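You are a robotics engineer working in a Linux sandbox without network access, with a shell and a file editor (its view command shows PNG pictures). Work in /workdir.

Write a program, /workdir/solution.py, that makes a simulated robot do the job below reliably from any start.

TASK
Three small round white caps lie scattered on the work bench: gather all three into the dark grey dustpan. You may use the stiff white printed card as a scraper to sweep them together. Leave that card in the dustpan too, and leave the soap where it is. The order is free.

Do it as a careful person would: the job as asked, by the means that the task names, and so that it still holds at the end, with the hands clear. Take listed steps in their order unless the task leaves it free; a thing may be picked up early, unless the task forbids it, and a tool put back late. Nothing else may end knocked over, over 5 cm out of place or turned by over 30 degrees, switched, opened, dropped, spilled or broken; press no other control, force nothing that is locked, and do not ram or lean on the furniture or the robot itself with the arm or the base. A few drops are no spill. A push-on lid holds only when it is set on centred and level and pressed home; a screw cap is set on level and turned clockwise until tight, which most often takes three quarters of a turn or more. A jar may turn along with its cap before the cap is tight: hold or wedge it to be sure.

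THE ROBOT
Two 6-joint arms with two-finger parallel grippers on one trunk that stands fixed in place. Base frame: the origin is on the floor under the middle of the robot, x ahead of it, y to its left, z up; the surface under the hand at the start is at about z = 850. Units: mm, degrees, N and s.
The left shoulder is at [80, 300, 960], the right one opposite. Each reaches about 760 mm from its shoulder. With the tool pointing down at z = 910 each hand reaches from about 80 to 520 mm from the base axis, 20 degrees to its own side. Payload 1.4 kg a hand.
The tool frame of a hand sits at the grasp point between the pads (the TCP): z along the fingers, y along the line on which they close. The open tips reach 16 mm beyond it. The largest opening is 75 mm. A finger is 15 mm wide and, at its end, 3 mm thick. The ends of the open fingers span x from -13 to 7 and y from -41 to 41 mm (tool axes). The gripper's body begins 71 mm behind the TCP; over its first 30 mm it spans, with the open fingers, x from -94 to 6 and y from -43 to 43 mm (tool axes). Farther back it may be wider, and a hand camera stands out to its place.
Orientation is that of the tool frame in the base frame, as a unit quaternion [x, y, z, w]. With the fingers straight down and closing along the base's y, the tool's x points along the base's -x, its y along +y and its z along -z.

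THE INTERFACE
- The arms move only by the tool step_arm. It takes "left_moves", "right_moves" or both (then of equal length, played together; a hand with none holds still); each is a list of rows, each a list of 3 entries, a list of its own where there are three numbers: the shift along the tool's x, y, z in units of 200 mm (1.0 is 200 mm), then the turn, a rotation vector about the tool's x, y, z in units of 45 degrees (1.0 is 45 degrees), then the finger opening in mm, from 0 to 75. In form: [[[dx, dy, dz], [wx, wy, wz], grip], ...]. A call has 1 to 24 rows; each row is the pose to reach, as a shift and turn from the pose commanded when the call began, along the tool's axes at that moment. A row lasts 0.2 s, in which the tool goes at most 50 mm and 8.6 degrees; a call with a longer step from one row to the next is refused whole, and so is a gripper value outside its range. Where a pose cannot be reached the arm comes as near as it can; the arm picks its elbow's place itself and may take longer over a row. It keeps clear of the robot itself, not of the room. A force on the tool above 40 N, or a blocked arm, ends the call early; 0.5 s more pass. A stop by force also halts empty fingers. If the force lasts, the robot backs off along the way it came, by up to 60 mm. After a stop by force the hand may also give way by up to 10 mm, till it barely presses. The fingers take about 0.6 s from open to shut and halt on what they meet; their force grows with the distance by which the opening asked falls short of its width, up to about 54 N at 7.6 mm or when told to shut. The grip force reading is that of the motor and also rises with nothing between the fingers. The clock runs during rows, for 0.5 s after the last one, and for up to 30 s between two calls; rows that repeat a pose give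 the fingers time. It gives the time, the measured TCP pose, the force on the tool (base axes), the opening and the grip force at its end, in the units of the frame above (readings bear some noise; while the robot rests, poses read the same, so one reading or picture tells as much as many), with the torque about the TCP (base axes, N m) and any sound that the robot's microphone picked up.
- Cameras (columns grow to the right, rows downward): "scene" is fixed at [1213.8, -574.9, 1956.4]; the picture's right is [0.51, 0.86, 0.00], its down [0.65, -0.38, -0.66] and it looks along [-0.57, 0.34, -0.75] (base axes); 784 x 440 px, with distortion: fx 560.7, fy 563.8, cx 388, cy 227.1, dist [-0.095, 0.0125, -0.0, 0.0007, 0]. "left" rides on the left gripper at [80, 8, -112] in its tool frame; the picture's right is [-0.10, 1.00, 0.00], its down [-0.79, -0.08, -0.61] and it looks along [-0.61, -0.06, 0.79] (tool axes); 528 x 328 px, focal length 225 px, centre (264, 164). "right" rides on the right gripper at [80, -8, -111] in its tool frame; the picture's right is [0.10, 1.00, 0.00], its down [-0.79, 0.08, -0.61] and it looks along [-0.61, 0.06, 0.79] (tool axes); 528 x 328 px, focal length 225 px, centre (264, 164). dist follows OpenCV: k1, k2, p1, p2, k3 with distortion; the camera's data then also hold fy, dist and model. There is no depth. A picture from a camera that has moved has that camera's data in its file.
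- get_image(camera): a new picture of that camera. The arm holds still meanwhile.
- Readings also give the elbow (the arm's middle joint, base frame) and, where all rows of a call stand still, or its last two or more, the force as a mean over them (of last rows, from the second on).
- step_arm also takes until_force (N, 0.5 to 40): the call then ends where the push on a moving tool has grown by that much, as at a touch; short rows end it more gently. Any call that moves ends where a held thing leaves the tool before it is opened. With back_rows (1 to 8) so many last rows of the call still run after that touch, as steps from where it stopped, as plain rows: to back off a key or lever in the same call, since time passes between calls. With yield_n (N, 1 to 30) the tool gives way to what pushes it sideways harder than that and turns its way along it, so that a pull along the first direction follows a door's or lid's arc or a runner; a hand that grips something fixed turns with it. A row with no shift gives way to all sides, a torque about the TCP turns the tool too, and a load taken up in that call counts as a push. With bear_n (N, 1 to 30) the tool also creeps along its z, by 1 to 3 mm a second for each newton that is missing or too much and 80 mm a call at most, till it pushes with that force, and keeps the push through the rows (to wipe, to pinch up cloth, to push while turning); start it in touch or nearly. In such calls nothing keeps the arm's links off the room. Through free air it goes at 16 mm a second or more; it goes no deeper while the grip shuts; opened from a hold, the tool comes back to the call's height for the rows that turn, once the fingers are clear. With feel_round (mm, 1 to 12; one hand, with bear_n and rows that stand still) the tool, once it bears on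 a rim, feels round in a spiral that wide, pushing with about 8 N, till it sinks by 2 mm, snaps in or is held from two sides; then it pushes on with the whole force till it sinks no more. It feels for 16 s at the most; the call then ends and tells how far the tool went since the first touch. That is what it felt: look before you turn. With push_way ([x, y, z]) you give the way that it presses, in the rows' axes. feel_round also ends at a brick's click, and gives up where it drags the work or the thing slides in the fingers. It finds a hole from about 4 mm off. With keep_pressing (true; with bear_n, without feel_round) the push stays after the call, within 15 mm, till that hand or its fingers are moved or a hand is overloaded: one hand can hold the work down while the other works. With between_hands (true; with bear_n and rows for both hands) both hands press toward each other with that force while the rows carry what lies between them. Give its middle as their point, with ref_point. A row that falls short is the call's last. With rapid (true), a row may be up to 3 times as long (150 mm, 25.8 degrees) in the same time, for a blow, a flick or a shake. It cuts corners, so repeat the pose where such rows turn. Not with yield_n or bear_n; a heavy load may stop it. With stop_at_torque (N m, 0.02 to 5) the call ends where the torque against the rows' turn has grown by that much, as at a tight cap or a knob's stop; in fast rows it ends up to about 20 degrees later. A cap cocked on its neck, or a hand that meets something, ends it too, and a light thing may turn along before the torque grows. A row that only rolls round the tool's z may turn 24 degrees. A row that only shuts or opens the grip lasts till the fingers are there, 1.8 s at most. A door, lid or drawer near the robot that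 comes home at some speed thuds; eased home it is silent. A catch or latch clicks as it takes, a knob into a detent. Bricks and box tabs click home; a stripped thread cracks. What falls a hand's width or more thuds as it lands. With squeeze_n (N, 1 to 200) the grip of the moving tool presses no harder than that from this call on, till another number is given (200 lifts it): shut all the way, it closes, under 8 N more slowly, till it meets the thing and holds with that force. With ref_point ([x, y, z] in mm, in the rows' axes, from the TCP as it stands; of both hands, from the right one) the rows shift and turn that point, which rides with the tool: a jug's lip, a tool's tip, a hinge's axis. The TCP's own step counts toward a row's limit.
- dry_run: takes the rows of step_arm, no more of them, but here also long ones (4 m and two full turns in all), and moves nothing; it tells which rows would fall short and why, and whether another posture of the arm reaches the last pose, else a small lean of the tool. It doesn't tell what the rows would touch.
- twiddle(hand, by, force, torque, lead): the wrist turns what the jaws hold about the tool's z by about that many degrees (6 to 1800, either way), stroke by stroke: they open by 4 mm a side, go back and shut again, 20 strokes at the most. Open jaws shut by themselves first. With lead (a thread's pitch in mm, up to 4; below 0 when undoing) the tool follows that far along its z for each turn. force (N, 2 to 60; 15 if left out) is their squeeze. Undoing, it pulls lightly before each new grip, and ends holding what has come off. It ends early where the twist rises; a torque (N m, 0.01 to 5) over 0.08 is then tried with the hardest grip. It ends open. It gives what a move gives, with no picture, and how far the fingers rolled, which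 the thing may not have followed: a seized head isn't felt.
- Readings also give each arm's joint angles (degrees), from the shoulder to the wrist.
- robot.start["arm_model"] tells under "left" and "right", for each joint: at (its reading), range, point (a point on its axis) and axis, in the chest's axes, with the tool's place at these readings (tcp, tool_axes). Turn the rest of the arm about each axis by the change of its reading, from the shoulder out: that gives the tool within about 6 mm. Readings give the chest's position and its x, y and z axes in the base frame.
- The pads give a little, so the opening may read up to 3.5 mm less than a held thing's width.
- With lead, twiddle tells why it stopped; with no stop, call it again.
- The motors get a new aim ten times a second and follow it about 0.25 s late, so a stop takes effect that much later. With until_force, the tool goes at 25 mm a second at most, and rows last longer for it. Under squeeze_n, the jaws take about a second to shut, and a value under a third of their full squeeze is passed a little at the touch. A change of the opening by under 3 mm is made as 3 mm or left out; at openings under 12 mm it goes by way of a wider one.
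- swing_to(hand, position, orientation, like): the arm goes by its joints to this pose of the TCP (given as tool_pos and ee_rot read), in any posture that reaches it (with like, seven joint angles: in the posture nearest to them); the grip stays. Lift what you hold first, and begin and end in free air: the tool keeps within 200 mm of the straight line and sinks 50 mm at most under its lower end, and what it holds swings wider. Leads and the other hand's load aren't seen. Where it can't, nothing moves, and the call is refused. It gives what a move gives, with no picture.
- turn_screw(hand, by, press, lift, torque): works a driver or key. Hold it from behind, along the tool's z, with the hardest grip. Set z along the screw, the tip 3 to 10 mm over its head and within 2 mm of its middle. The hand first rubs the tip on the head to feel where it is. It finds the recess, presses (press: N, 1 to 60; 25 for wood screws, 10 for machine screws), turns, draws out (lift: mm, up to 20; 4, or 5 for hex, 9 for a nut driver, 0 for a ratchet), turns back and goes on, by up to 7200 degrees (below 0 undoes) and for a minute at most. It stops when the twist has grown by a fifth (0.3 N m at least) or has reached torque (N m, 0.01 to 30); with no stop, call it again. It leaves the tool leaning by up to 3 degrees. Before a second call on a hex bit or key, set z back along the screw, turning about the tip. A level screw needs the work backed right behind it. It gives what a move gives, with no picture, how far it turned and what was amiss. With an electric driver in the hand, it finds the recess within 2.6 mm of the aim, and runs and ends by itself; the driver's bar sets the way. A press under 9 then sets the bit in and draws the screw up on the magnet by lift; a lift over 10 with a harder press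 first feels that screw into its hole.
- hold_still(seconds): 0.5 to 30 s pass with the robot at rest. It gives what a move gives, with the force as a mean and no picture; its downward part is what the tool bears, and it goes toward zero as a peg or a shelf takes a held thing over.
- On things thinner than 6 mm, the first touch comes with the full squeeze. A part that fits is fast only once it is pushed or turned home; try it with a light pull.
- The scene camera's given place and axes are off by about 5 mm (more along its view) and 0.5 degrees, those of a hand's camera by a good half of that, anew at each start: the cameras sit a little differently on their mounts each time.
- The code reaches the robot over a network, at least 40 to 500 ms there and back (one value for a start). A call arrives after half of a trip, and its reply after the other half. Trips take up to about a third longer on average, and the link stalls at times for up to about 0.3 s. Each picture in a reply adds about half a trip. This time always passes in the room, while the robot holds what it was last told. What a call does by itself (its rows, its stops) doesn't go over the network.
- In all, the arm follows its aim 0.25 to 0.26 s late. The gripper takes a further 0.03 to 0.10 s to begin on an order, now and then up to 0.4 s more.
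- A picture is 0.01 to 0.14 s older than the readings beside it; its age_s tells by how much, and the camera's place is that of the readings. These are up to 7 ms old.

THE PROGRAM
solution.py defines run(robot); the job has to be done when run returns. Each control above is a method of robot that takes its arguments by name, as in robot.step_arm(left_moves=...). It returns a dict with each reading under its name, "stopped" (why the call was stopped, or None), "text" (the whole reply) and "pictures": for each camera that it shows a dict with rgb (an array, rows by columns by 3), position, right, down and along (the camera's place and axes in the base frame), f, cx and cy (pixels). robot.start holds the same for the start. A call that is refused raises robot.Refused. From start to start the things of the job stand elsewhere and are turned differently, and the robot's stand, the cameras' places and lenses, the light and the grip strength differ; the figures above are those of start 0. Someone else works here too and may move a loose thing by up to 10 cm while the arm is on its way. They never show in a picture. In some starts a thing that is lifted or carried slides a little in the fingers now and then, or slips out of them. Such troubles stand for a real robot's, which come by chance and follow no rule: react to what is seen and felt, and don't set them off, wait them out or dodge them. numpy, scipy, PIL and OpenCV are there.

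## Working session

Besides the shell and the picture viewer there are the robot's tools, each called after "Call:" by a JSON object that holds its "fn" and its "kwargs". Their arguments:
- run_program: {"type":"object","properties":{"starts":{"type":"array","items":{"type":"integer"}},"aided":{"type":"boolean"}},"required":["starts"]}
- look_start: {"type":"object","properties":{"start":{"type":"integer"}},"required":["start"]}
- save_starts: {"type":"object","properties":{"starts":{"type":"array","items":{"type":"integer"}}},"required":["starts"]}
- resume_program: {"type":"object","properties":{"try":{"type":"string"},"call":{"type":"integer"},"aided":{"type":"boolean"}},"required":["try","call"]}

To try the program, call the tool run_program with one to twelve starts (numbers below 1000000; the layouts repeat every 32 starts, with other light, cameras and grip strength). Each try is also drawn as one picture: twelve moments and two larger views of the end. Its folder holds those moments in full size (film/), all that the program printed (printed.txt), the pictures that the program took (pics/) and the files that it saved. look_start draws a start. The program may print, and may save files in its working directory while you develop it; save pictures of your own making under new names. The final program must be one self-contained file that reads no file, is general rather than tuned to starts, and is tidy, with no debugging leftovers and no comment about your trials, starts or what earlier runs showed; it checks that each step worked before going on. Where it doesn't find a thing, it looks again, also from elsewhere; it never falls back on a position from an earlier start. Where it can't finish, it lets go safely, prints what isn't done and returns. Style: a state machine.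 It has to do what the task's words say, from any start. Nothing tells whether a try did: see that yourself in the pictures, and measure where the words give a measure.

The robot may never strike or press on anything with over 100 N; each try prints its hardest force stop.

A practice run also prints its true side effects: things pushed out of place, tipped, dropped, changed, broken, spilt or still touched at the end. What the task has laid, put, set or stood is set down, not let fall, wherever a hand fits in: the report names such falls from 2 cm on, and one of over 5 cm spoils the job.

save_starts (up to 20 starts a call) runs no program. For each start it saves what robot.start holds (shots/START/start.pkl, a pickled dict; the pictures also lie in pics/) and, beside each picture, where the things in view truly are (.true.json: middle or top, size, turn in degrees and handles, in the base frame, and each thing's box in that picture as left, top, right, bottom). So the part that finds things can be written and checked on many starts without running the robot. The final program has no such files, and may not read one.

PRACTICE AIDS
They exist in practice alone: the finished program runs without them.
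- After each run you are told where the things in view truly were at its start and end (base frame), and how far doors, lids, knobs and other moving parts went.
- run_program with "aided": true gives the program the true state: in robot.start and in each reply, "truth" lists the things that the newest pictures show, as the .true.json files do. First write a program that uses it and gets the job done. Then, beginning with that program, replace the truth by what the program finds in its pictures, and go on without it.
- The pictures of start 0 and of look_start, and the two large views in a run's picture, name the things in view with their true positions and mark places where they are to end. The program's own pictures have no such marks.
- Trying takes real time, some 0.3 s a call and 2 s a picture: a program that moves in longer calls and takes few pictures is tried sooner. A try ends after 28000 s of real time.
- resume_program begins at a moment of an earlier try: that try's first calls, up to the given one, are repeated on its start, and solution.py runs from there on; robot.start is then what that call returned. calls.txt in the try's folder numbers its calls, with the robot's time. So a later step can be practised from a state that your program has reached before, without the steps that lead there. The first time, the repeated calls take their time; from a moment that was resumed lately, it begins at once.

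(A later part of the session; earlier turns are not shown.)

```bash
cd /workdir; sed -n 520,980p solution.py
```

```text
    x, y = SOAP_HALF
    feet = np.array([(-x, -y, -SOAP_H), (x, -y, -SOAP_H), (x, y, -SOAP_H), (-x, y, -SOAP_H)])
    shown = [np.cross(feet[(i + 1) % 4] - feet[i], eye - feet[i])[2] < 0 for i in range(4)]
    edges = []
    for i, foot in enumerate(feet):
        if shown[i]:
            edges.append((foot, feet[(i + 1) % 4], -1))
        if shown[i] != shown[i - 1]:
            reach = np.min((CARD_HALF - SOAP_HALF) / np.maximum(np.abs(eye - foot)[:2], 1e-6))
            top = SOAP_H - 4 - 1.5 * reach * max(eye[2], 0)
            if top > 12:
                edges.append((foot, foot + top * UP, 1 if shown[i] else -1))
    return edges


def find_card_close(view, card, half):
    """Score and pose of the card on the soap box within `half` of `card`, in a hand's view."""
    card_model = outline(CARD_EDGES, 4)
    soap_model = outline(soap_edges(card.to_local(view.camera.p)), 4)

    def model(pose, slip=np.zeros(3)):
        parts = placed(card_model, pose), placed(soap_model, pose @ Pose([slip[0], slip[1], 0], yawed(slip[2])))
        return [np.concatenate(both) for both in zip(*parts)]

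    steps = np.arange(-half, half + 0.1, 4.0)
    shifts = np.stack(np.meshgrid(steps, steps, steps[np.abs(steps) <= 20], indexing="ij"), -1)
    points, tangents, signs = (part[::3] for part in model(card))
    soft = view.blurred(2.5)
    score = np.array([soft.match(points + plane[..., None, :], tangents, signs) for plane in shifts])
    fits = []
    for index in peaks(score, 2, 4):
        def moved(x):
            return Pose(card.p + shifts[index] + x[:3], turn(np.radians(x[3:6])) @ card.R)

        x = view.refine(lambda x: model(moved(x), x[6:]), (8, 8, 8, 3, 3, 3, 1, 1, 1), (8, 5, 3, 1.5, 1.5))
        fits.append((view.match(*model(moved(x), x[6:])), moved(x)))
    return best_of(fits)


def find_pan_close(view, pivot, pan, card, feet):
    """Score of the pan with its contents in a hand's view, and by how much they show off their places at `pivot`."""
    outlines = [placed(outline(edges, spacing), pose)
                for edges, spacing, pose in ((PAN_EDGES, 8, pan), (CARD_EDGES, 6, card)) if pose is not None]

    def model(x):
        change = Pose(pivot + x[:3], turn(np.radians(x[3:]))) @ Pose(-pivot)
        parts = [placed(part, change) for part in outlines]
        parts += [cap_outline(change.to_world(foot), view.camera.p, 48, change.R[:, 2]) for foot in feet]
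        return [np.concatenate(each) for each in zip(*parts)]

    shifts = np.stack([grid(z * UP, 32, 4) for z in (-7, 0, 7)])
    soft, fits = view.blurred(2.5), []
    for skew in (-4 * UP, 4 * UP):
        points, tangents, signs = model(np.r_[0, 0, 0, skew])
        score = np.array([soft.match(points + plane[..., None, :], tangents, signs, 0.3) for plane in shifts])
        for index in peaks(score, 2, 3):
            guess = np.r_[shifts[index], skew]
            x = guess + view.refine(lambda x: model(guess + x), (8, 8, 5, 3, 3, 3), (12, 8, 5, 3, 1.5, 1.5))
            fits.append((view.match(*model(x), 0.3), x[:3]))
    return best_of(fits)


# ---------------------------------------------------------------- moving

class Arm:
    """One arm: its kinematics, its camera, its last readings and the pose that it was last told."""

    def __init__(self, robot, side):
        self.robot, self.side = robot, side
        model = robot.start["arm_model"][side]
        chest = Pose(robot.start["chest position"], np.array(robot.start["chest axes"]).T)
        self.used = [i for i, (low, high) in enumerate(model["range"]) if high > low]
        self.rest = np.radians(model["at"])[self.used]
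        self.limits = np.radians(model["range"])[self.used] + np.radians([4, -4])
        self.limits[2, 0] = np.radians(30)
        self.pivots = chest.to_world(np.array(model["point"])[self.used])
        self.axes = np.array(model["axis"])[self.used] @ chest.R.T
        self.rest_pose = Pose(chest.to_world(model["tcp"]), chest.R @ nearest_rotation(model["tool_axes"]).T)
        self.read(robot.start)
        self.aim, self.grip = self.pose, float(np.clip(self.width, 0, 75))
        self.camera = self.pose.inverse() @ View(robot.start["pictures"][side]).camera
        self.mount_error = np.zeros(3)
        # What this arm reads at a place, less what the scene camera tells of it.
        self.offset = np.zeros(3)
        outward = np.sign(self.pivots[0, 1]) * 60
        self.home = Pose([*(self.pivots[0] + 210 * yawed(outward)[:, 0])[:2], BENCH + 150], tool_axes(outward, 0))

    def read(self, reply):
        self.pose = Pose(reply[self.side + "_tool_pos"], Rotation.from_quat(reply[self.side + "_ee_rot"]).as_matrix())
        self.joints = np.radians(reply[self.side + "_joint angles"])[self.used]
        self.width = reply[self.side + "_gripper_width"]

    def forward(self, joints):
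        """Tool pose, joint pivots and joint axes at these angles."""
        R, t, pivots, axes = np.eye(3), np.zeros(3), [], []
        for pivot, axis, Q in zip(self.pivots, self.axes, turn(self.axes * (joints - self.rest)[:, None])):
            pivots.append(R @ pivot + t)
            axes.append(R @ axis)
            R, t = R @ Q, R @ (pivot - Q @ pivot) + t
        return Pose(R @ self.rest_pose.p + t, R @ self.rest_pose.R), np.array(pivots), np.array(axes)

    def solve(self, pose, joints=None):
        """Joint angles for a pose, or None where it is out of reach."""
        joints = self.rest if joints is None else joints
        for _ in range(25):
            now, pivots, axes = self.forward(joints)
            error = np.r_[pose.p - now.p, 200 * rotation_vector(pose.R @ now.R.T)]
            if np.linalg.norm(error) < 0.2:
                return joints
            J = np.vstack([np.cross(axes, now.p - pivots).T, 200 * axes.T])
            step = np.linalg.solve(J.T @ J + 100 * np.eye(6), J.T @ error)
            joints = np.clip(joints + step * min(1, 0.5 / np.abs(step).max()), *self.limits.T)
        return None

    def reaches(self, poses):
        joints = self.rest
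        for pose in poses:
            joints = self.solve(pose.shifted(self.offset), joints)
            if joints is None:
                return False
        return True

    def heading_to(self, point):
        x, y = (point - self.pivots[0])[:2]
        return np.degrees(np.arctan2(y, x))

    def solids(self):
        """The whole arm, roughly."""
        pivots = self.forward(self.joints)[1]
        cube = box((-40, 40), (-40, 40), (-40, 40))
        links = [np.stack([cube + a, cube + b]) for a, b in zip(pivots, pivots[1:])]
        return links + [self.pose.to_world(s) - self.offset for s in finger_solids(self.width) + PALM + WRIST]

    def picture(self):
        picture = self.robot.get_image(camera=self.side)["pictures"][self.side]
        view = View(picture, self.pose.R @ self.mount_error)
        self.pose = view.camera.shifted(-view.shift) @ self.camera.inverse()
        return view

    def look(self):
        view = self.picture()
        view.wipe(view.open, [self.pose.to_world(s) for s in finger_solids(self.width) + PALM], 2)
        return view

    def calibrate(self):
        """Finds how the camera sits on its mount from where the fingers show."""
        score, fingers = self.picture().fit(finger_edges(self.width), self.pose, (4, 4, 4, 0.05, 0.05, 0.05),
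                                            (12, 6, 3, 1.5), 3)
        if score > 0.6:
            self.mount_error = self.mount_error - self.pose.to_local(fingers.p)

    def swing(self, pose):
        """Goes by the joints; both ends have to lie well above the things."""
        joints = self.solve(pose)
        if joints is None:
            raise Interrupted("a pose is out of reach")
        like = np.zeros(len(self.robot.start["arm_model"][self.side]["at"]))
        like[self.used] = np.degrees(joints)
        try:
            self.finish(self.robot.swing_to(hand=self.side, position=pose.p.tolist(), like=like.tolist(),
                                            orientation=Rotation.from_matrix(pose.R).as_quat().tolist()), pose)
        except self.robot.Refused:
            way = [self.forward(angles)[0] for angles in np.linspace(self.joints, joints, 6)[1:-1]]
            self.move(*[via.shifted(max(0, BENCH + 130 - via.p[2]) * UP) for via in way], pose, step=40)

    def play(self, rows, **options):
        """Runs (pose, opening) rows."""
        for first in range(0, len(rows), 24):
            part = rows[first:first + 24]
            moves = [[(self.aim.to_local(pose.p) / 200).tolist(),
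                      (np.degrees(rotation_vector(self.aim.R.T @ pose.R)) / 45).tolist(), float(grip)]
                     for pose, grip in part]
            self.grip = part[-1][1]
            self.finish(self.robot.step_arm(**{self.side + "_moves": moves}, **options), part[-1][0])

    def finish(self, reply, aim):
        """Rows count from the pose last commanded; after a move that was cut short, that is where the arm stands."""
        self.read(reply)
        cut_short = reply["stopped"] or "out of reach" in reply["text"]
        self.aim = self.pose if cut_short else aim
        if reply["stopped"] or np.linalg.norm(self.aim.p - aim.p) > 15:
            raise Interrupted(reply["stopped"] or "the arm has fallen short")

    def move(self, *poses, step=30.0, grip=None):
        path = trace([self.aim, *poses], step)
        self.play([(pose, self.grip if grip is None else grip) for pose in path + path[-1:]])

    def reach(self, pose, step, run_up=0.0):
        """Brings the reading to `pose`: the soft joints trail, so the command leads by as much as they do now.

        Their friction swallows small corrections; a run-up lets the tool come from the same side again."""
        aim = pose.shifted(np.clip(self.aim.p - self.pose.p, -18, 18))
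        self.move(*[aim.backed(run_up)] * (run_up > 0), aim, step=step)

    def shifts_offset(self, seen, known):
        """Takes the offset from a thing that both cameras saw; tells whether it changed by much."""
        before, self.offset = self.offset, seen - known
        return apart(before, self.offset) > 20

    def set_grip(self, *openings, **options):
        self.play([(self.aim, opening) for opening in openings], **options)

    def aloft(self, pose, height=150):
        """A pose above `pose` from which to swing: drawn in and leaned out as far as the reach needs."""
        up = pose.shifted(max(0, BENCH + height - pose.p[2]) * UP)
        outward = yawed(self.heading_to(up.p))
        options = (Pose(up.p - inward * outward[:, 0], turn(-np.radians(lean) * outward[:, 1]) @ up.R)
                   for inward in (0, 25, 50, 80) for lean in (0, 10, 20))
        return next((option for option in options if self.solve(option) is not None), up)

    def go_over(self, pose, grip):
        self.rise()
        self.swing(self.aloft(pose))
        self.move(pose, grip=grip)

    def overlook(self, target):
        """A view of `target` from high above, in the scene camera's frame."""
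        heading, distance = self.heading_to(target), apart(target, self.pivots[0])
        target = target + self.offset + (np.clip(distance, 230, 590) - distance) * yawed(heading)[:, 0]
        focus = self.camera.to_world([0, -125, 315])
        poses = [Pose(target - R @ focus, R) for R in (tool_axes(heading, tilt) for tilt in range(5, 35, 5))]
        self.rise()
        self.swing(next((pose for pose in poses if self.solve(pose) is not None), poses[-1]))
        self.set_grip(75, 75)
        return self.look().shifted(-self.offset)

    def rise(self):
        if self.aim.p[2] < BENCH + 145:
            clear = self.aloft(self.aim, 110)
            self.move(clear, self.aloft(clear))

    def parked(self):
        return np.linalg.norm(self.aim.p - self.home.p) < 10

    def park(self):
        if not self.parked():
            self.rise()
            self.swing(self.home)


# ---------------------------------------------------------------- planning, in the scene camera's frame

ROOMY, SPARE_REACH = 25.0, 25.0
CAP_IN_TOOL = np.array([-1.0, 0.0, 10.0])
CAP_OPEN, CAP_RELEASE, CAP_HOVER = 70.0, 50.0, 95.0
CARD_OPEN, CARD_RELEASE, CARD_TILT = 38.0, 60.0, 80.0
CARD_EDGE_IN_TOOL = 4.0


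class Hand:
    """Points on a hand and its load, in the tool's frame."""

    def __init__(self, opening, load=np.zeros((0, 3))):
        self.body = surface(PALM + WRIST, 11)
        self.points = np.vstack([self.body, surface(finger_solids(opening)), load])


class Obstacles:
    """Points to keep clear of, and tool poses at which something has gone wrong."""

    def __init__(self, points, snags):
        self.tree, self.snags = cKDTree(points), snags

    def snagged(self, poses):
        return sum(any(np.linalg.norm(pose.p - snag.p) < 25 and np.trace(pose.R.T @ snag.R) > 2.95 for pose in poses)
                   for snag in self.snags)

    def clearance(self, hand, poses):
        """Least gap between the hand and the things, or between its body and the bench, up to ROOMY."""
        points = np.vstack([pose.to_world(hand.points) for pose in poses])
        points = points[points[:, 2] < self.tree.maxes[2] + ROOMY]
        gap = self.tree.query(points, distance_upper_bound=ROOMY)[0].min(initial=ROOMY)
        return min(gap, min((hand.body @ pose.R[2]).min() + pose.p[2] for pose in poses) - BENCH)


def crowding(gap):
    """Cost of a gap."""
    return (ROOMY - np.minimum(gap, ROOMY)) ** 2 / 8


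def with_followers(cost, pairs, count):
    """Each spot's cost plus that of the best spots for `count` more things; `pairs` is what two spots cost together."""
    if count <= 0:
        return cost
    return cost + np.array([with_followers(cost + row, pairs, count - 1).min() for row in pairs])


def cheapest(options, price):
    """The option of least cost. Each is (cost, ...); `price` gives what it costs on top, or infinity."""
    best, least = None, np.inf
    for option in sorted(options, key=lambda option: option[0]):
        if option[0] >= least:
            break
        cost = option[0] + price(least - option[0], *option[1:])
        if cost < least:
            best, least = option[1:], cost
    return least, best


def posture_price(arm, obstacles, hand, poses, budget):
    cost = crowding(obstacles.clearance(hand, poses)) + 12 * obstacles.snagged(poses)
    return cost if cost < budget and arm.reaches(poses) else np.inf


def cap_grasp(foot, heading, tilt):
    R = tool_axes(heading, tilt)
    return Pose(foot + (CAP_H / 2 + 2.5) * UP - R @ CAP_IN_TOOL, R)


def plan_cap_pose(arm, obstacles, spots, tilt, opening):
    """Cost and (foot, heading) of the best way to hold a cap at one of the (cost, foot) spots with this tilt."""
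    hand = Hand(opening)
    furthest = 470 + 4.2 * tilt

    def price(budget, foot, heading):
        pose = cap_grasp(foot, heading, tilt)
        cost = posture_price(arm, obstacles, hand, [pose.shifted(12 * pose.R[:, 2] * (1, 1, 0)), pose.backed(30),
                                                    pose.backed(CAP_HOVER), pose.shifted(35 * UP)], budget)
        farther = pose.shifted(SPARE_REACH * yawed(arm.heading_to(foot))[:, 0] + 10 * UP)
        return cost + 12 if cost < np.inf and not arm.reaches([farther]) else cost

    return cheapest([(cost + 0.06 * abs(swivel), foot, arm.heading_to(foot) + swivel)
                     for cost, foot in spots if apart(foot, arm.pivots[0]) < furthest
                     for swivel in (0, 20, -20, 45, -45, 70, -70, 95, -95)], price)


def plan_cap(arm, obstacles, foot, spots):
    """Cost, heading and tilt for taking a cap so that it can be set down level at one of the spots."""
    def price(_, tilt):
        cost, take = plan_cap_pose(arm, obstacles, [(0, foot)], tilt, CAP_OPEN)
        headings[tilt] = take and take[1]
        return cost + plan_cap_pose(arm, obstacles, spots, tilt, CAP_RELEASE)[0] if take else np.inf

    headings = {}
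    cost, best = cheapest([(0, 20), (1, 27), (2, 12), (3, 34), (7, 40), (14, 46)], price)
    return (cost, headings[best[0]], best[0]) if best else (np.inf, None, None)


def plan_route(arm, obstacles, hand, start, end, lifts, gates=()):
    """The lowest clear way from above start to above end, by one turning point.

    Far out the arm cannot lift high: the way then sets off lower and climbs to its turning point."""
    def lifted(pose, lift):
        return Pose([*pose.p[:2], max(pose.p[2], end.p[2] + lift)], pose.R)

    def routes():
        for lift, via in itertools.product(lifts, vias):
            there, onward = apart(start.p, via), apart(end.p, via)
            spin = turn(there / max(there + onward, 1) * rotation_vector(start.R.T @ end.R))
            middle = lifted(Pose([*via[:2], start.p[2]], start.R @ spin), lift)
            yield 0.2 * lift + 0.03 * (there + onward), [lifted(start, min(lift, highest)), middle, lifted(end, lift)]

    def price(budget, route):
        return posture_price(arm, obstacles, hand, trace(route, 25, 12), budget)

    side = np.cross(UP, end.p - start.p) / max(apart(end.p, start.p), 1)
    vias = [(start.p + end.p) / 2 + d * side for d in (0, 35, -35, 70, -70)] + list(gates)
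    highest = max((lift for lift in lifts if arm.reaches([lifted(start, lift)])), default=min(lifts))
    route = cheapest(routes(), price)[1]
    if route is None:
        raise Interrupted("no way to carry it")
    return route[0]


def card_grasp(card, edge, swivel, slide, roll):
    """Tool pose that has an edge of the card (0 to 3) between its open fingers, which close from above and below."""
    inward, sideways, _ = yawed(90 * edge).T
    R = tool_axes(90 * edge + swivel, CARD_TILT, roll)
    middle = sideways * slide * np.sign(roll) - inward * CARD_HALF[edge % 2]
    return card @ Pose(middle + 7 * UP - CARD_EDGE_IN_TOOL * R[:, 2], R)


def card_stations(grasp):
    """Where the hand looks at the card from: high up, and close in front of it."""
    across = np.cross(UP, grasp.R[:, 2])
    high = Pose(grasp.p, turn(np.radians(20) * across / np.linalg.norm(across)) @ grasp.R).backed(85).shifted(15 * UP)
    return high, grasp.shifted(-45 * grasp.R[:, 2] * (1, 1, 0) + 4 * UP)


def pinched(card):
    """How a card with this pose in the tool will sit once the fingers have turned it into their plane."""
    normal = card.R[:, 2]
    R = turn(np.cross(normal, [0, np.sign(normal[1]), 0]))
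    return Pose(R @ card.p * (1, 0, 1), R @ card.R)


def plan_card_grasp(arm, obstacles, card):
    hand = Hand(CARD_OPEN)

    def price(budget, *how):
        grasp = card_grasp(card, *how)
        return posture_price(arm, obstacles, hand, [*card_stations(grasp), grasp, grasp.shifted(50 * UP)], budget)

    how = cheapest([(6 * (edge % 2 == 0) + 0.2 * abs(swivel) + 0.1 * abs(slide - 6) + 2 * (roll < 0),
                     edge, swivel, slide, roll)
                    for edge, swivel, slide, roll in itertools.product(range(4), (0, 15, -15), (6, -12, 22), (90, -90))
                    if abs(wrapped(card.yaw + 90 * edge + swivel - arm.heading_to(card.p))) < 80], price)[1]
    if how is None:
        raise Interrupted("the card is out of reach")
    return how


def plan_card_rest(arm, obstacles, pan, caps, held, roll):
    """Tool pose at which the far edge of the card, which is `held` so in the tool, touches the pan's floor."""
    corners = held.to_world(CARD_CORNERS)
    far = corners[np.argsort(-corners[:, 2])[:2]].mean(0)
    hand = Hand(CARD_RELEASE)
    options = []
    for heading in pan.yaw + np.arange(0, 360, 15):
        swivel = abs(wrapped(heading - arm.heading_to(pan.p)))
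        if swivel > 80:
            continue
        level = tool_axes(heading, 90, roll)
        for middle in pan.to_world(grid([5, 0, PAN_FLOOR], (24, 60), 12).reshape(-1, 3)):
            x, y, _ = pan.to_local(middle + (corners - held.p) @ level.T).T
            margin = min(x.min() - PAN_BACK, PAN_LIP + 22 - x.max(), PAN_SIDE - np.abs(y).max())
            if margin < 10:
                continue
            beyond = (middle - pan.p) @ yawed(arm.heading_to(pan.p))[:, 0]
            cost = 2 * crowding(margin - 5) + 0.04 * swivel - 0.12 * beyond + 20 * sum(
                (np.abs(Pose(middle, level @ held.R).to_local(foot)[:2]) < CARD_HALF + CAP_R).all() for foot in caps)
            for tilt in (54, 47, 40):
                R = tool_axes(heading, tilt, roll)
                p = middle + level @ (far - held.p) - R @ far
                options.append((cost + 0.25 * (54 - tilt), Pose([*p[:2], middle[2] - (corners @ R[2]).min()], R)))

    def price(budget, pose):
        poses = [pose.shifted(-8 * UP), pose.backed(35), pose.shifted(60 * UP)]
        return posture_price(arm, obstacles, hand, poses, budget)

    rest = cheapest(options, price)[1]
    if rest is None:
        raise Interrupted("no place for the card in the pan is within reach")
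    return rest[0]


class Survey:
    """What the bench holds beside the known things, from a view of the scene camera.

    The bench is taken to begin at x = `front`. `free` tells how far each of `places` is from anything."""

    def __init__(self, view, known, front):
        self.places = grid(WORK_MIDDLE, WORK_HALF + (70, 150), 6)
        column = self.places[..., 0] > front
        busy = cv2.morphologyEx(view.open - bench_look(view)[1], cv2.MORPH_OPEN, np.ones((4, 4)))
        plain = (view.at(view.open - busy, self.places) > 0.5).astype(np.uint8)
        self.free = 6 * cv2.distanceTransform(plain, cv2.DIST_L2, 5) * column
        view.wipe(busy, known, 4)
        busy = cv2.morphologyEx(busy, cv2.MORPH_OPEN, np.ones((5, 5)))
        points = []
        for z in np.arange(0, SOAP_H + 1, 8):
            column &= view.at(busy, self.places + z * UP) > 0.5
            points.append(self.places[column] + z * UP)
        self.clutter = np.vstack(points)


# ---------------------------------------------------------------- the job

PAN_SURE, SURE, REMEMBERED, LIKELY, CHANCE = 0.72, 0.6, 0.58, 0.35, 0.3
LOOKOUTS = [np.array([x, y, BENCH]) for y in (-330, -40, 250) for x in (400, 570)]
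MOST_SETBACKS, MOST_SEARCHES, MOST_PAN_MOVES, MOST_STEPS = 10, 2, 3, 200
```

```bash
cd /workdir; sed -n 980,1440p solution.py
```

```text
MOST_SETBACKS, MOST_SEARCHES, MOST_PAN_MOVES, MOST_STEPS = 10, 2, 3, 200


def in_pan(pan, point):
    x, y, _ = pan.to_local(point)
    return PAN_BACK < x < PAN_LIP and abs(y) < PAN_SIDE


class Job:
    """A state machine: each state is a method that returns the next one. Places are in the scene camera's frame."""

    def __init__(self, robot):
        self.robot = robot
        self.left, self.right = Arm(robot, "left"), Arm(robot, "right")
        self.arm = self.right
        self.view = self.pan_view = self.survey = self.pan = self.card = self.laid = None
        self.front = np.inf
        # [score, foot] of what may be caps; where caps were set down; where a close look found none.
        self.finds, self.stowed, self.relayed, self.misses = [], [], [], []
        # Places that a hand has looked at from above; tool poses at which something went wrong.
        self.looked, self.snags = [], []
        # The load ("card" or "cap"), its pose in the tool, how it was taken, and the way it has come (as read).
        self.load, self.held, self.how, self.way = None, None, None, []
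        self.setbacks = self.searches = self.pan_moves = 0

    def run(self):
        state = self.prepare
        for _ in range(MOST_STEPS):
            if state is None or self.setbacks > MOST_SETBACKS:
                break
            state = self.attempt(state)
        self.finish()

    def attempt(self, step):
        try:
            return step()
        except (Interrupted, self.robot.Refused) as reason:
            print(f"{step.__name__}: {reason}")
            self.setbacks += 1
            return self.recover

    # ------------------------------------------------------------ what is known

    def scene(self):
        view = View(self.robot.get_image(camera="scene")["pictures"]["scene"])
        view.wipe(view.open, self.left.solids() + self.right.solids(), 1)
        return view

    def take_in(self, view, centre, half):
        """Adds what a view shows round `centre` to what is known."""
        if self.pan is None:
            score, pan = find_pan(view, centre, half)
            if score > PAN_SURE:
                self.pan = pan
                self.card = self.card_seen(self.view, WORK_MIDDLE, WORK_HALF)
        if self.pan is not None and self.card is None and view is not self.view:
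            self.card = self.card_seen(view, centre, half)
        found = find_caps(view, centre, half)
        self.add_finds((score - 0.15 * sum(apart(foot, miss) < 20 for miss in self.misses), foot)
                       for score, foot in found)

    def card_seen(self, view, centre, half):
        """The card's pose as a view shows it, or None. Once it lies in the pan, caps may hide some of it."""
        if self.laid is not None:
            score, card = view.fit(CARD_EDGES, self.pan @ self.laid, LEVEL, (2, 1.5))
            if score > LIKELY:
                return card
        score, card = find_card(view, centre + PAN_FLOOR / 2 * UP, half)
        if card is not None and not in_pan(self.pan, card.p):
            raised = find_card(view, centre + SOAP_H * UP, half)
            if raised[0] > score - 0.2 and soap_shows(view, raised[1]):
                score, card = raised
        if score < 0.5:
            return None
        if in_pan(self.pan, card.p):
            self.laid = self.pan.inverse() @ card
        return card

    def add_finds(self, found):
        """Finds from different views at one place make each other surer."""
        earlier = list(self.finds)
        for score, foot in found:
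            if score > LIKELY:
                same = min(earlier, key=lambda find: apart(find[1], foot), default=None)
                if same is not None and apart(same[1], foot) < 35:
                    same[0] += (1 - same[0]) * (score - CHANCE) / (1 - CHANCE)
                    earlier = [find for find in earlier if find is not same]
                else:
                    self.finds.append([score, foot])

    def caps(self, inside):
        """Feet of the caps in or outside the pan."""
        return [foot for score, foot in ranked(self.finds)[:CAPS] if score >= SURE and in_pan(self.pan, foot) == inside]

    def caps_in_pan(self):
        return self.caps(True) + [self.pan.to_world(local) for local in self.stowed]

    def lookouts(self):
        """Places that are still to be looked at from above: doubtful finds first."""
        doubts = [foot for score, foot in ranked(self.finds)[:CAPS + 1] if score < SURE]
        return [place for place in doubts + LOOKOUTS if all(apart(place, other) > 35 for other in self.looked)]

    def card_on_soap(self):
        return self.card is not None and self.card.p[2] > BENCH + SOAP_H / 2

    def obstacles(self, but=None):
        solids = [self.pan.to_world(s) for s in PAN_SOLIDS]
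        solids += [CAP_SOLID + foot for foot in self.caps(False) + self.caps_in_pan() if foot is not but]
        if self.card_on_soap() and self.card is not but:
            solids += [self.card.to_world(s) for s in (CARD_SOLID, SOAP_SOLID)]
        return Obstacles(np.vstack([surface(solids, 7), self.survey.clutter]), self.snags)

    def pan_has_moved(self, view):
        if self.pan_view is None:
            return False
        return share_kept(PAN_EDGES, self.pan, self.pan_view, self.without_load(view)) < 0.72

    def without_load(self, view):
        if self.load == "card":
            view = view.shifted(0)
            view.open = view.open.copy()
            view.wipe(view.open, [(self.arm.pose @ self.held).to_world(CARD_SOLID) - self.arm.offset], 6)
        return view

    def pan_spots(self):
        """(cost, foot) of places for a cap: well inside the pan, off the card, and with room for the other caps."""
        feet = self.pan.to_world(grid([-5, 0, PAN_FLOOR], (51, 85), 17).reshape(-1, 3))
        others = np.reshape(self.caps_in_pan(), (-1, 3))
        gap = apart(feet[:, None], others).min(1, initial=np.inf) - 2 * CAP_R
        feet, gap = feet[gap > 10], gap[gap > 10]
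        if not len(feet):
            raise Interrupted("no room is left in the dustpan")
        x, y, _ = self.pan.to_local(feet).T
        cost = crowding(gap) + crowding(np.minimum(PAN_LIP - 14 - x, PAN_SIDE - np.abs(y)) - CAP_R)
        cost += 0.3 * crowding(x - PAN_BACK - CAP_OPEN / 2 - CAP_R)
        if self.card is not None:
            off_card = (np.abs(self.card.to_local(feet)[:, :2]) - CARD_HALF).max(1) - CAP_R
            cost += 0.8 * crowding(np.maximum(off_card + 12, 0))
        cost = with_followers(cost, crowding(apart(feet[:, None], feet) - 2 * CAP_R), CAPS - 1 - len(self.caps(True)))
        return [(cost[i] - cost.min(), feet[i]) for i in np.argsort(cost)[:25]]

    def relay_spots(self, foot):
        """(cost, foot) of free places on the bench that both arms reach."""
        places, free = self.survey.places[::3, ::3].reshape(-1, 3), self.survey.free[::3, ::3].ravel()
        stretch = np.maximum(apart(places, self.right.pivots[0]), apart(places, self.left.pivots[0]))
        cost = 0.15 * np.maximum(stretch - 470, 0) + 0.6 * np.maximum(52 - free, 0) + 0.02 * apart(places, foot)
        return [(cost[i], places[i]) for i in np.argsort(cost + 1e3 * (free < 30))[:12] if free[i] >= 30]

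    # ------------------------------------------------------------ shared moves

    def use(self, arm):
        (self.left if arm is self.right else self.right).park()
        self.arm = arm
        return arm

    def carry(self, route):
        route = [pose.shifted(self.arm.offset) for pose in route]
        self.way += trace([self.arm.aim] + route, 25)
        self.arm.move(route[0], step=12)
        self.arm.move(*route[1:], step=25)

    def go_back(self, height):
        """Takes the load back the way that it came, to `height` above where it was taken."""
        above = self.way[0].shifted(height * UP)
        gaps = [np.linalg.norm(pose.p - self.arm.pose.p) for pose in self.way]
        back = [self.way[i] for i in range(np.argmin(gaps), 0, -1) if gaps[i] > 20]
        self.arm.move(*[pose for pose in back if apart(pose.p, above.p) > 5 or pose.p[2] > above.p[2]], above, step=25)
        self.way = [self.way[0], above]

    def lower(self, rest, press):
        """Sets the load down, and checks that the hand has got there."""
        arm = self.arm
        rest = rest.shifted(arm.offset)
        arm.move(Pose([*rest.p[:2], arm.aim.p[2]], rest.R), rest.shifted(18 * UP), step=12)
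        arm.reach(rest.shifted(-press * UP), step=6)
        if apart(arm.pose.p, rest.p) > 14 or arm.pose.p[2] > rest.p[2] + 14:
            raise Interrupted("something is in the way")

    def let_go(self, opening):
        arm, load, self.load = self.arm, self.load, None
        arm.set_grip(*np.arange(opening, arm.width + 4, -7)[::-1])
        if load == "card":
            arm.move(arm.aim.shifted(-30 * arm.aim.R[:, 2] * (1, 1, 0) + 4 * UP), step=6)
        else:
            arm.move(arm.aim.backed(20).shifted(16 * UP), arm.aim.backed(70).shifted(16 * UP), step=15)

    def card_in_hand(self, view):
        """Score of the card in the fingers, and by how much the scene camera sees it off its place there."""
        expected = (self.arm.pose @ self.held).shifted(-self.arm.offset)
        score, seen = find_card_held(view, expected)
        return score, seen.p - expected.p

    def align_with_pan(self):
        """Takes the offset anew above the pan, for it changes with the arm's posture."""
        view = self.arm.look()
        foot = self.arm.pose.to_world(self.held.p)
        view.wipe(view.open, [CAP_SOLID + foot], 3)
        offset = self.arm.offset
        score, off = find_pan_close(view.shifted(-offset), foot - offset, self.pan, self.card, self.caps(True))
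        if score > SURE:
            self.arm.offset = offset + off * (1, 1, 0)

    def still_holds(self):
        if self.load == "card":
            view = self.scene()
            lying = best_of(find_card(view, WORK_MIDDLE + z * UP, WORK_HALF) for z in (0, SOAP_H))[0]
            return lying < 0.5 or self.card_in_hand(view)[0] > lying - 0.2
        self.arm.set_grip(0, 0)
        return self.arm.width > CAP_H / 2

    # ------------------------------------------------------------ states

    def prepare(self):
        for arm in (self.right, self.left):
            self.arm = arm
            arm.park()
            arm.calibrate()
        return self.look_round

    def look_round(self):
        for arm in (self.right, self.left):
            arm.park()
        self.view = self.pan_view = self.scene()
        self.pan, self.card, self.finds, self.looked = None, None, [], []
        self.take_in(self.view, WORK_MIDDLE, WORK_HALF)
        stowed = [] if self.pan is None else [self.pan.to_world(local) for local in self.stowed]
        self.add_finds((REMEMBERED, foot) for foot in stowed + self.relayed)
        return self.decide

    def search(self):
        if not self.lookouts():
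            self.searches += 1
            return self.look_round if self.searches < MOST_SEARCHES else None
        target = self.lookouts()[0]
        self.looked.append(target)
        arm = self.use(self.right if target[1] < 20 else self.left)
        self.take_in(arm.overlook(target), target * (1, 1, 0) + BENCH * UP, (200, 300))
        return self.decide

    def decide(self):
        if self.pan is None or (self.card is None and self.lookouts()):
            return self.search
        loose = self.caps(False)
        known = [self.pan.to_world(s) for s in (PAN_HULL, PAN_SOLIDS[2])] + [CAP_SOLID + foot for foot in loose]
        if self.card_on_soap():
            known += [self.card.to_world(s) for s in (CARD_SOLID, SOAP_SOLID)]
        self.front = min([self.front, self.pan.p[0]] + [foot[0] - 5 for foot in loose])
        self.survey = Survey(self.view, known, self.front)
        if self.card_on_soap():
            return self.take_card
        if loose:
            return self.take_cap
        return self.search if len(self.caps(True)) < CAPS or self.card is None else None

    def take_card(self):
        arm = self.use(self.right)
        how = self.how = plan_card_grasp(arm, self.obstacles(but=self.card), self.card)
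        card = self.card.shifted(arm.offset)

        def sight(half):
            score, seen = find_card_close(arm.look(), card, half)
            if score < 0.6:
                raise Interrupted("the card is not where it was")
            return seen

        arm.go_over(card_stations(card_grasp(card, *how))[0], 75)
        card = sight(48)
        if arm.shifts_offset(card.p, self.card.p):
            return self.look_round
        arm.move(card_stations(card_grasp(card, *how))[1], grip=CARD_OPEN)
        card = sight(16)
        grasp = card_grasp(card, *how)
        arm.reach(grasp.shifted(-20 * grasp.R[:, 2] * (1, 1, 0)), step=10)
        for attempt in range(5):
            arm.reach(grasp, step=6, run_up=12 * (attempt > 0))
            card = sight(8)
            grasp = card_grasp(card, *how)
            error = np.abs(arm.pose.to_local(grasp.p))
            if (error < (15, 7, 3)).all():
                break
        if (error > (25, 10, 6)).any():
            raise Interrupted("the fingers do not get to the card")
        arm.shifts_offset(card.p, self.card.p)
        self.load, self.held, self.way = "card", pinched(arm.pose.inverse() @ card), [arm.pose]
        arm.set_grip(30, 22, 14, 6, 0, 0, squeeze_n=200)
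        arm.move(arm.aim.shifted(50 * UP), step=10)
        kept = share_kept(CARD_EDGES, self.card, self.view, self.scene())
        if kept > 0.8:
            self.load = None
            raise Interrupted("the card has stayed on the soap")
        return self.lay_card

    def lay_card(self):
        arm = self.arm
        if self.pan_has_moved(self.scene()):
            return self.follow_pan
        obstacles = self.obstacles()
        rest = plan_card_rest(arm, obstacles, self.pan, self.caps_in_pan(), self.held, self.how[-1])
        hand = Hand(0, self.held.to_world(surface([CARD_SOLID])))
        self.carry(plan_route(arm, obstacles, hand, arm.aim.shifted(-arm.offset), rest, (55, 75, 95)))
        view = self.scene()
        if self.pan_has_moved(view):
            return self.follow_pan
        score, off = self.card_in_hand(view)
        if score > SURE:
            arm.offset = arm.offset - off * (1, 1, 0)
        elif not self.still_holds():
            raise Interrupted("the card is not in the fingers")
        self.lower(rest, 2)
        self.let_go(CARD_RELEASE)
        return self.look_round

    def take_cap(self):
        foot = min(self.caps(False), key=lambda foot: apart(foot, self.right.pivots[0]))
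        obstacles = self.obstacles(but=foot)
        direct = plan_cap(self.right, obstacles, foot, self.pan_spots())
        relayed = plan_cap(self.left, obstacles, foot, self.relay_spots(foot))
        near = apart(foot, self.right.pivots[0]) < 560
        arm = self.use(self.right if direct[0] < np.inf and (near or direct[0] < relayed[0] + 5) else self.left)
        cost, heading, tilt = direct if arm is self.right else relayed
        if cost == np.inf:
            self.misses.append(foot)
            raise Interrupted("a cap is out of reach")

        heights = []

        def sight(near, half, depth):
            view = arm.look()
            score, found = find_cap_close(view, near, half, depth)
            if score < 0.4:
                self.misses.append(foot)
                raise Interrupted("no cap where one seemed to be")
            heights.append(found[2])
            return at_height(view, found, np.median(heights[-3:])) if len(heights) > 2 else found

        arm.go_over(cap_grasp(foot + arm.offset, heading, tilt).backed(CAP_HOVER), CAP_OPEN)
        seen = sight(foot + arm.offset, 50, 25)
        if arm.shifts_offset(seen, foot):
            return self.look_round
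        if not arm.reaches([cap_grasp(foot, heading, tilt)]):
            raise Interrupted("the cap is too far out for this grasp")
        arm.move(cap_grasp(seen, heading, tilt).backed(36), step=15)
        seen = sight(seen, 20, 15)
        for attempt in range(4):
            arm.reach(cap_grasp(seen, heading, tilt), step=8, run_up=20 * (attempt > 0))
            seen = sight(seen, 12, 8)
            error = np.abs((cap_grasp(seen, heading, tilt).p - arm.pose.p) @ yawed(heading))
            if (error < (4, 8, 3.5)).all():
                break
        if (error > (8, 13, 8)).any():
            raise Interrupted("the fingers do not get to the cap")
        arm.shifts_offset(seen, foot)
        # A hand that friction holds short of its command creeps on while the fingers shut, so the lead is taken out.
        ahead = yawed(heading)[:, 0]
        arm.move(arm.aim.shifted(ahead * (ahead @ (cap_grasp(seen, heading, tilt).p - arm.aim.p) - 1)))
        arm.set_grip(0, 0, squeeze_n=25)
        if abs(arm.width - 2 * CAP_R) > 6:
            raise Interrupted("the cap is not between the fingers")
        self.load, self.held = "cap", Pose(arm.pose.to_local(seen) * (1, 0, 1))
        self.how, self.way = (foot, tilt), [arm.pose]
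        self.relayed = [place for place in self.relayed if apart(place, foot) > 35]
        self.finds = [find for find in self.finds if find[1] is not foot]
        return self.set_cap

    def set_cap(self):
        arm, (origin, tilt) = self.arm, self.how
        stowing = arm is self.right
        if stowing and self.pan_has_moved(self.scene()):
            return self.follow_pan
        obstacles = self.obstacles()
        spots = self.pan_spots() if stowing else self.relay_spots(origin)
        place = plan_cap_pose(arm, obstacles, spots, tilt, CAP_RELEASE)[1]
        if place is None:
            raise Interrupted("no place for the cap is within reach")
        foot, R = place[0], tool_axes(place[1], tilt)
        rest = Pose(foot - R @ self.held.p, R)
        hand = Hand(2 * CAP_R, self.held.p + surface([CAP_SOLID]) @ R)
        gates = self.pan.to_world([(PAN_FRONT + 20, y, 0) for y in (-70, 0, 70)]) if stowing else ()
        route = plan_route(arm, obstacles, hand, arm.pose.shifted(-arm.offset), rest, (26, 48, 70, 90), gates)
        self.carry(route)
        if stowing and self.pan_has_moved(self.scene()):
            return self.follow_pan
        if arm.width < CAP_H / 2:
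            raise Interrupted("the cap has slipped out")
        if stowing:
            self.align_with_pan()
        self.lower(rest, 3)
        self.let_go(CAP_RELEASE)
        if find_cap_close(arm.look(), foot + arm.offset, 20, 13)[0] > 0.4:
            self.misses = [miss for miss in self.misses if apart(miss, foot) > 40]
            if stowing:
                self.stowed.append(self.pan.to_local(foot))
            else:
                self.relayed.append(foot)
        return self.look_round

    def follow_pan(self):
        """Takes the load out of the way and finds the pan anew, with what lies in it."""
        self.pan_moves += 1
        if self.pan_moves > MOST_PAN_MOVES:
            print("The dustpan keeps moving.")
            return None
        self.go_back(35)
        view = self.without_load(self.scene())
        score, pan = find_pan(view, self.pan.p, 260)
        if score < PAN_SURE or apart(pan.p, self.pan.p) > 140 or abs(wrapped(pan.yaw - self.pan.yaw)) > 60:
            raise Interrupted("the dustpan is not where it was")
        change = pan @ self.pan.inverse()
        self.finds = [[score, change.to_world(foot) if in_pan(self.pan, foot) else foot] for score, foot in self.finds]
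        if self.card is not None and in_pan(self.pan, self.card.p):
            self.card = change @ self.card
        self.pan, self.pan_view = pan, view if apart(pan.p, self.pan.p) > 8 else None
        return self.lay_card if self.load == "card" else self.set_cap

    def recover(self):
        arm = self.arm
        self.snags.append(arm.aim.shifted(-arm.offset))
        if self.load and self.still_holds():
            return self.put_back
        self.load = None
        if arm.aim.p[2] < BENCH + 90:
            arm.set_grip(*[arm.grip or CAP_RELEASE] * 3)
            arm.move(arm.aim.backed(45), step=12)
        return self.look_round

    def put_back(self):
        """Returns the load by the way that it came."""
        self.go_back(15)
        self.arm.reach(self.way[0], step=6)
        self.let_go(CARD_OPEN if self.load == "card" else CAP_RELEASE)
        return self.look_round

    def put_down(self):
        """Where the way back is barred: sinks to the bench or to the first touch, and lets go there."""
        arm = self.arm
        depth = arm.pose.p[2] - self.way[0].p[2] + SOAP_H * (self.load == "card")
        with contextlib.suppress(Interrupted):
            arm.play([(pose, 0) for pose in trace([arm.aim, arm.aim.shifted(-depth * UP)], 12)], until_force=20)
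        self.let_go(CARD_RELEASE if self.load == "card" else CAP_RELEASE)

    def finish(self):
        for step in (self.put_back, self.put_down):
            if self.load:
                self.attempt(step)
        for arm in (self.right, self.left):
            self.attempt(arm.park)
        undone = [] if self.left.parked() and self.right.parked() else ["the hands are not clear"]
        if self.pan is None:
            undone.append("the dustpan was not found")
        else:
            if len(self.caps(True)) < CAPS:
                undone.append(f"the dustpan shows {len(self.caps(True))} of the {CAPS} caps")
            if self.card is None or not in_pan(self.pan, self.card.p):
                undone.append("the dustpan does not show the card")
        print(f"Not done: {'; '.join(undone)}." if undone else "Done: the three caps and the card lie in the dustpan.")


def run(robot):
    Job(robot).run()
```

```bash
cd /workdir/dev; cat t40.py; echo ------; cat t41.py; echo -----; cat common.py; echo ----; cat build.sh; ls ../shots | wc -l; ls ../shots/0 ../shots/0/pics; nproc
```

```text
from prog import *
from common import *
def load(run,n):
    d=json.load(open(f'../runs/{run}/pics/{n}.json'));d['rgb']=cv2.imread(f'../runs/{run}/pics/{n}.png')[...,::-1].copy();d['position']=np.array(d['position']);return View(d)
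if __name__=='__main__':
  for n in ('008_scene','012_left','021_scene','025_left','058_scene','062_right','066_scene'):
    v=load('039_start167',n)
    s,p=find_pan(v,WORK_MIDDLE,WORK_HALF)
    c=find_card(v,WORK_MIDDLE+SOAP_H*UP,WORK_HALF)
    print(n,'pan %.2f'%s,p and p.p,p and round(p.yaw),'card %.2f'%c[0],c[1] and c[1].p,[(round(float(a),2),b[:2].round().tolist()) for a,b in find_caps(v,WORK_MIDDLE,WORK_HALF)[:4]])
------
from t40 import *
ims=[]
for n in ('021_scene','058_scene','025_left'):
    v=load('039_start167',n)
    cen=WORK_MIDDLE+SOAP_H*UP
    P=find_patches(v,cen,WORK_HALF,CARD_HALF,0.12,bench_look(v)[0]+0.08,4)
    print(n,bench_look(v)[0],[(p.p[:2].round().tolist(),round(p.yaw)) for p in P])
    s,c=find_card(v,cen,WORK_HALF);print(s,c.p,c.yaw)
    k=5;u=v.project(c.p).astype(int)
    if 'left' in n:k=2
    im=cv2.resize(v.picture['rgb'],None,fx=k,fy=k,interpolation=cv2.INTER_CUBIC)
    draw(im,v,c.to_world(outline(CARD_EDGES,4)[0]),k=k)
    x,y=np.maximum(u*k-220,0)
    crop=np.zeros((440,440,3),np.uint8);part=im[y:y+440,x:x+440];crop[:part.shape[0],:part.shape[1]]=part
    ims.append(crop)
cv2.imwrite('/tmp/m.png',np.hstack(ims)[...,::-1])
-----
import pickle,json,glob,time,os,sys
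from mont import mont
import numpy as np,cv2
np.set_printoptions(precision=1,suppress=True,linewidth=170)
def pics(run,cam=None):
    L=pickle.load(open(run+'/log.pkl','rb'));last=None
    for i,(n,k,d) in enumerate(L):
        if 'time_s' in d:last=d
        for c,p in d.get('pictures',{}).items():
            if cam is None or c in cam: yield i,c,p,last,{o['name']:o for o in d.get('truth',[])}
def draw(im,v,P,col=(255,0,0),k=1):
    for u in v.project(P).reshape(-1,2): cv2.circle(im,(int((u[0]+.5)*k*16-8),int((u[1]+.5)*k*16-8)),12,col,-1,cv2.LINE_AA,4)
    return im
----
#!/bin/bash
cd /workdir/dev; cat p0_head.py p1_vision.py p2_find.py p3_arm.py p4_job.py > prog.py
if [ "$1" = final ]; then grep -v '^ *dbg(' prog.py > ../solution.py; else cat prog.py logwrap.py > ../solution.py; fi
python3 -m py_compile ../solution.py && rm -rf ../__pycache__
50
../shots/0:
pics
start.pkl

../shots/0/pics:
000_left.json
000_left.png
000_left.true.json
000_right.json
000_right.png
000_right.true.json
000_scene.json
000_scene.png
000_scene.true.json
2
```

```bash
cd /workdir; ls runs | sed 's/_start.*//' | sort | uniq -c | tr '\n' ' '; echo; ls runs/039_start167 runs/039_start167/pics | head -150; cat runs/039_start167/printed.txt; head -70 runs/039_start167/calls.txt
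```

```text
      1 003       1 004       2 006       1 007       4 008       8 009       6 010       4 011      11 012      12 013      12 014       4 015       2 016       2 017      12 018      12 019      12 020       3 021      12 022      12 023      12 024      10 025      11 026      12 027       3 028       4 029       6 030       3 031       3 032       1 033       3 034      12 035       1 036       6 037      12 038      12 039 
runs/039_start167:
calls.txt
film
film.png
pics
printed.txt
solution.py

runs/039_start167/pics:
000_left.json
000_left.png
000_right.json
000_right.png
000_scene.json
000_scene.png
003_right.json
003_right.png
007_left.json
007_left.png
008_scene.json
008_scene.png
012_left.json
012_left.png
017_right.json
017_right.png
021_scene.json
021_scene.png
025_left.json
025_left.png
030_right.json
030_right.png
032_right.json
032_right.png
036_right.json
036_right.png
040_scene.json
040_scene.png
041_scene.json
041_scene.png
044_scene.json
044_scene.png
045_scene.json
045_scene.png
049_scene.json
049_scene.png
058_scene.json
058_scene.png
062_right.json
062_right.png
066_scene.json
066_scene.png
070_right.json
070_right.png
072_right.json
072_right.png
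076_right.json
076_right.png
080_scene.json
080_scene.png
081_scene.json
081_scene.png
084_scene.json
084_scene.png
092_scene.json
092_scene.png
096_right.json
096_right.png
098_right.json
098_right.png
100_right.json
100_right.png
104_scene.json
104_scene.png
107_scene.json
107_scene.png
108_right.json
108_right.png
114_right.json
114_right.png
117_scene.json
117_scene.png
120_left.json
120_left.png
124_scene.json
124_scene.png
127_left.json
127_left.png
129_left.json
129_left.png
132_left.json
132_left.png
134_left.json
134_left.png
144_left.json
144_left.png
148_scene.json
148_scene.png
151_right.json
151_right.png
153_right.json
153_right.png
156_right.json
156_right.png
159_scene.json
159_scene.png
162_scene.json
162_scene.png
163_right.json
163_right.png
168_right.json
168_right.png
172_scene.json
172_scene.png
175_left.json
175_left.png
177_left.json
177_left.png
179_left.json
179_left.png
182_left.json
182_left.png
192_left.json
192_left.png
195_scene.json
195_scene.png
198_right.json
198_right.png
200_right.json
200_right.png
202_right.json
202_right.png
206_scene.json
206_scene.png
209_scene.json
209_scene.png
210_right.json
210_right.png
215_right.json
215_right.png
218_scene.json
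218_scene.png
lay_card: something is in the way
Done: the three caps and the card lie in the dustpan.
1 1.9 s step_arm
2 3.6 s swing_to
3 3.9 s get_image
4 6.0 s step_arm
5 7.7 s swing_to
6 8.0 s get_image
7 8.5 s get_image
8 14.8 s swing_to
9 16.0 s step_arm
10 16.3 s get_image
11 19.7 s swing_to
12 22.1 s swing_to
13 23.3 s step_arm
14 23.6 s get_image
15 25.4 s step_arm
16 27.8 s swing_to
17 28.1 s get_image
18 34.5 s swing_to
19 35.7 s step_arm
20 36.0 s get_image
21 39.4 s swing_to
22 41.8 s swing_to
23 43.0 s step_arm
24 43.3 s get_image
25 45.5 s step_arm
26 45.8 s get_image
27 47.7 s step_arm
28 49.5 s step_arm
29 49.9 s get_image
30 52.3 s step_arm
31 54.3 s step_arm
32 54.5 s get_image
33 55.0 s get_image
34 56.5 s step_arm
35 59.9 s step_arm
36 60.2 s get_image
37 60.7 s get_image
38 65.4 s step_arm
39 67.8 s step_arm
40 68.1 s get_image
41 75.1 s step_arm
42 76.9 s step_arm
43 78.9 s step_arm
44 80.9 s step_arm
45 82.7 s step_arm
46 85.1 s swing_to
47 85.3 s get_image
48 93.0 s swing_to
49 94.2 s step_arm
50 94.5 s get_image
51 96.3 s step_arm
52 98.5 s swing_to
53 98.8 s get_image
54 105.6 s swing_to
55 106.7 s step_arm
56 107.1 s get_image
57 109.3 s step_arm
58 109.6 s get_image
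59 111.8 s step_arm
60 113.6 s step_arm
61 113.9 s get_image
62 116.5 s step_arm
63 118.5 s step_arm
64 118.8 s get_image
65 119.3 s get_image
66 121.2 s step_arm
67 125.0 s step_arm
68 125.3 s get_image
69 127.5 s step_arm
70 129.3 s step_arm
```

```bash
cd /workdir/dev; cat ../shots/0/pics/000_scene.true.json | head -c 1500; echo; ls ../runs/035_start*/ | head -20; ls ../runs/*/log.pkl | wc -l; ls ../runs/*/log.pkl | sed 's/_start.*//' | sort | uniq -c | tr '\n' ' '; grep -n "dbg(" p4_job.py; cat logwrap.py
```

```text
{"time_s": 0.0, "things": [{"name": "lime shampoo cap", "centre": [410.0, 20.0, 860.0], "size": [33.0, 33.0, 20.0], "yaw": 90.0, "tilt": 0, "foot_top_z": [850.0, 870.0], "box": [413, 213, 426, 227]}, {"name": "dustpan", "centre": [474.0, -362.0, 882.0], "size": [343.0, 245.0, 64.0], "yaw": 80.0, "tilt": 0, "foot_top_z": [850.0, 914.0], "handles": [[452.0, -479.0, 899.0]], "box": [221, 245, 385, 352]}, {"name": "gummy bottle cap", "centre": [560.0, 170.0, 860.0], "size": [33.0, 33.0, 20.0], "yaw": 90.0, "tilt": 0, "foot_top_z": [850.0, 870.0], "box": [493, 227, 507, 242]}, {"name": "musk shampoo cap", "centre": [430.0, 140.0, 860.0], "size": [33.0, 33.0, 20.0], "yaw": 90.0, "tilt": 0, "foot_top_z": [850.0, 870.0], "box": [454, 201, 467, 214]}, {"name": "shelf care card", "centre": [550.0, 30.0, 914.0], "size": [127.0, 76.0, 0.0], "yaw": 90.0, "tilt": 0, "foot_top_z": [914.0, 914.0], "box": [426, 220, 486, 262]}, {"name": "shea soap box", "centre": [550.0, 30.0, 882.0], "size": [90.0, 37.0, 64.0], "yaw": 90.0, "tilt": 0, "foot_top_z": [850.0, 914.0], "box": [435, 247, 473, 269]}, {"name": "self-inking stamp", "centre": [670.0, -470.0, 894.0], "size": [64.0, 36.0, 64.0], "yaw": -90.0, "tilt": 0, "foot_top_z": [862.0, 926.0], "box": [271, 364, 306, 396]},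 {"name": "stamp's sprung foot", "centre": [670.0, -470.0, 869.0], "moves": "slides", "axis": [0.0, 0.0, 1.0], "now": -0.0, "shut_open": [0.0, 12.0], "box": [278, 383, 308, 405]}, {"name": "dusty rose soap pack", "centre": [730.0
../runs/035_start142/:
calls.txt
film
film.png
pics
printed.txt
solution.py

../runs/035_start143/:
calls.txt
film
film.png
pics
printed.txt
solution.py

../runs/035_start144/:
calls.txt
film
film.png
161
      1 ../runs/003       1 ../runs/004       2 ../runs/006       1 ../runs/007       4 ../runs/008       8 ../runs/009       6 ../runs/010       4 ../runs/011      11 ../runs/012      12 ../runs/013      12 ../runs/014       4 ../runs/015       2 ../runs/016       2 ../runs/017      12 ../runs/018       3 ../runs/021      12 ../runs/022      12 ../runs/023      12 ../runs/024      10 ../runs/025       3 ../runs/028       4 ../runs/029       6 ../runs/030       3 ../runs/031       3 ../runs/032       1 ../runs/033       3 ../runs/034       1 ../runs/036       6 ../runs/037 37:            dbg('STATE', state.__name__)
60:            dbg(f'pan {score:.2f}', pan and pan.p, pan and pan.yaw)
67:        dbg('caps', [(round(float(s), 2), f[:2].round().tolist()) for s, f in found if s > .3])
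75:            dbg(f'card again {score:.2f}', card.p, card.yaw)
83:        dbg(f'card {score:.2f}', card and card.p, card and card.yaw)
187:        dbg('down', arm.pose.p - rest.p, 'width', arm.width)
203:        dbg(f'held {score:.2f}', seen.p - expected.p, np.degrees(rotation_vector(seen.R @ expected.R.T)))
213:        dbg(f'align {score:.2f}', off)
232:            dbg('mount', arm.mount_error)
273:        dbg('how', how)
278:            dbg(f'sight {score:.2f}', seen.p, np.degrees(rotation_vector(seen.R @ self.card.R.T)), 'err', arm.pose.to_local(card_grasp(seen, *how).p))
305:        dbg(f'left behind {kept:.2f}')
317:        dbg('rest', self.pan.to_local(rest.p), rest.R[:, 2], 'held', self.held.p)
340:        dbg('plan', arm.side, np.array(direct, float), np.array(relayed, float))
354:            dbg(f'sight {score:.2f}', found, 'err', arm.pose.to_local(cap_grasp(at_height(view, found, np.median(heights)), heading, tilt).p))
378:        dbg('width', arm.width, 'rest', arm.pose.to_local(cap_grasp(seen, heading, tilt).p))
402:        dbg('spot', foot, self.pan.to_local(foot), place[1], 'lift', route[2].p[2] - rest.p[2], 'first', route[0].p[2] - rest.p[2])
412:        dbg('set %.2f' % (_s := find_cap_close(arm.look(), foot + arm.offset, 20, 13))[0], _s[1] - foot - arm.offset, 'offset', arm.offset)
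430:        dbg(f'follow {score:.2f}', pan and pan.p - self.pan.p, pan and pan.yaw - self.pan.yaw)


import pickle as _pk, builtins as _b
np.set_printoptions(precision=1,suppress=True,linewidth=170)
_L=[None]
def dbg(*a):
    with open('dbg.txt','a') as f:_b.print(f'[{len(_L[0].log)-1}]',*a,file=f)
def print(*a):
    dbg(*a);_b.print(*a)
class _Log:
    def __init__(s,r):
        s._r=r;s.start=r.start;s.Refused=r.Refused;s.log=[('start',{},r.start)]
    def __getattr__(s,n):
        def f(**k):
            d=getattr(s._r,n)(**k);s.log.append((n,k,d));return d
        return f
_run=run
def run(robot):
    r=_L[0]=_Log(robot)
    try: _run(r)
    finally:
        def plain(x):
            if isinstance(x,Pose):return (x.p,x.R)
            if isinstance(x,View):return (x.picture,x.shift,x.open)
            return x
        _pk.dump([(n,k,{a:plain(b) for a,b in d.items()}) for n,k,d in r.log],open('log.pkl','wb'))
```

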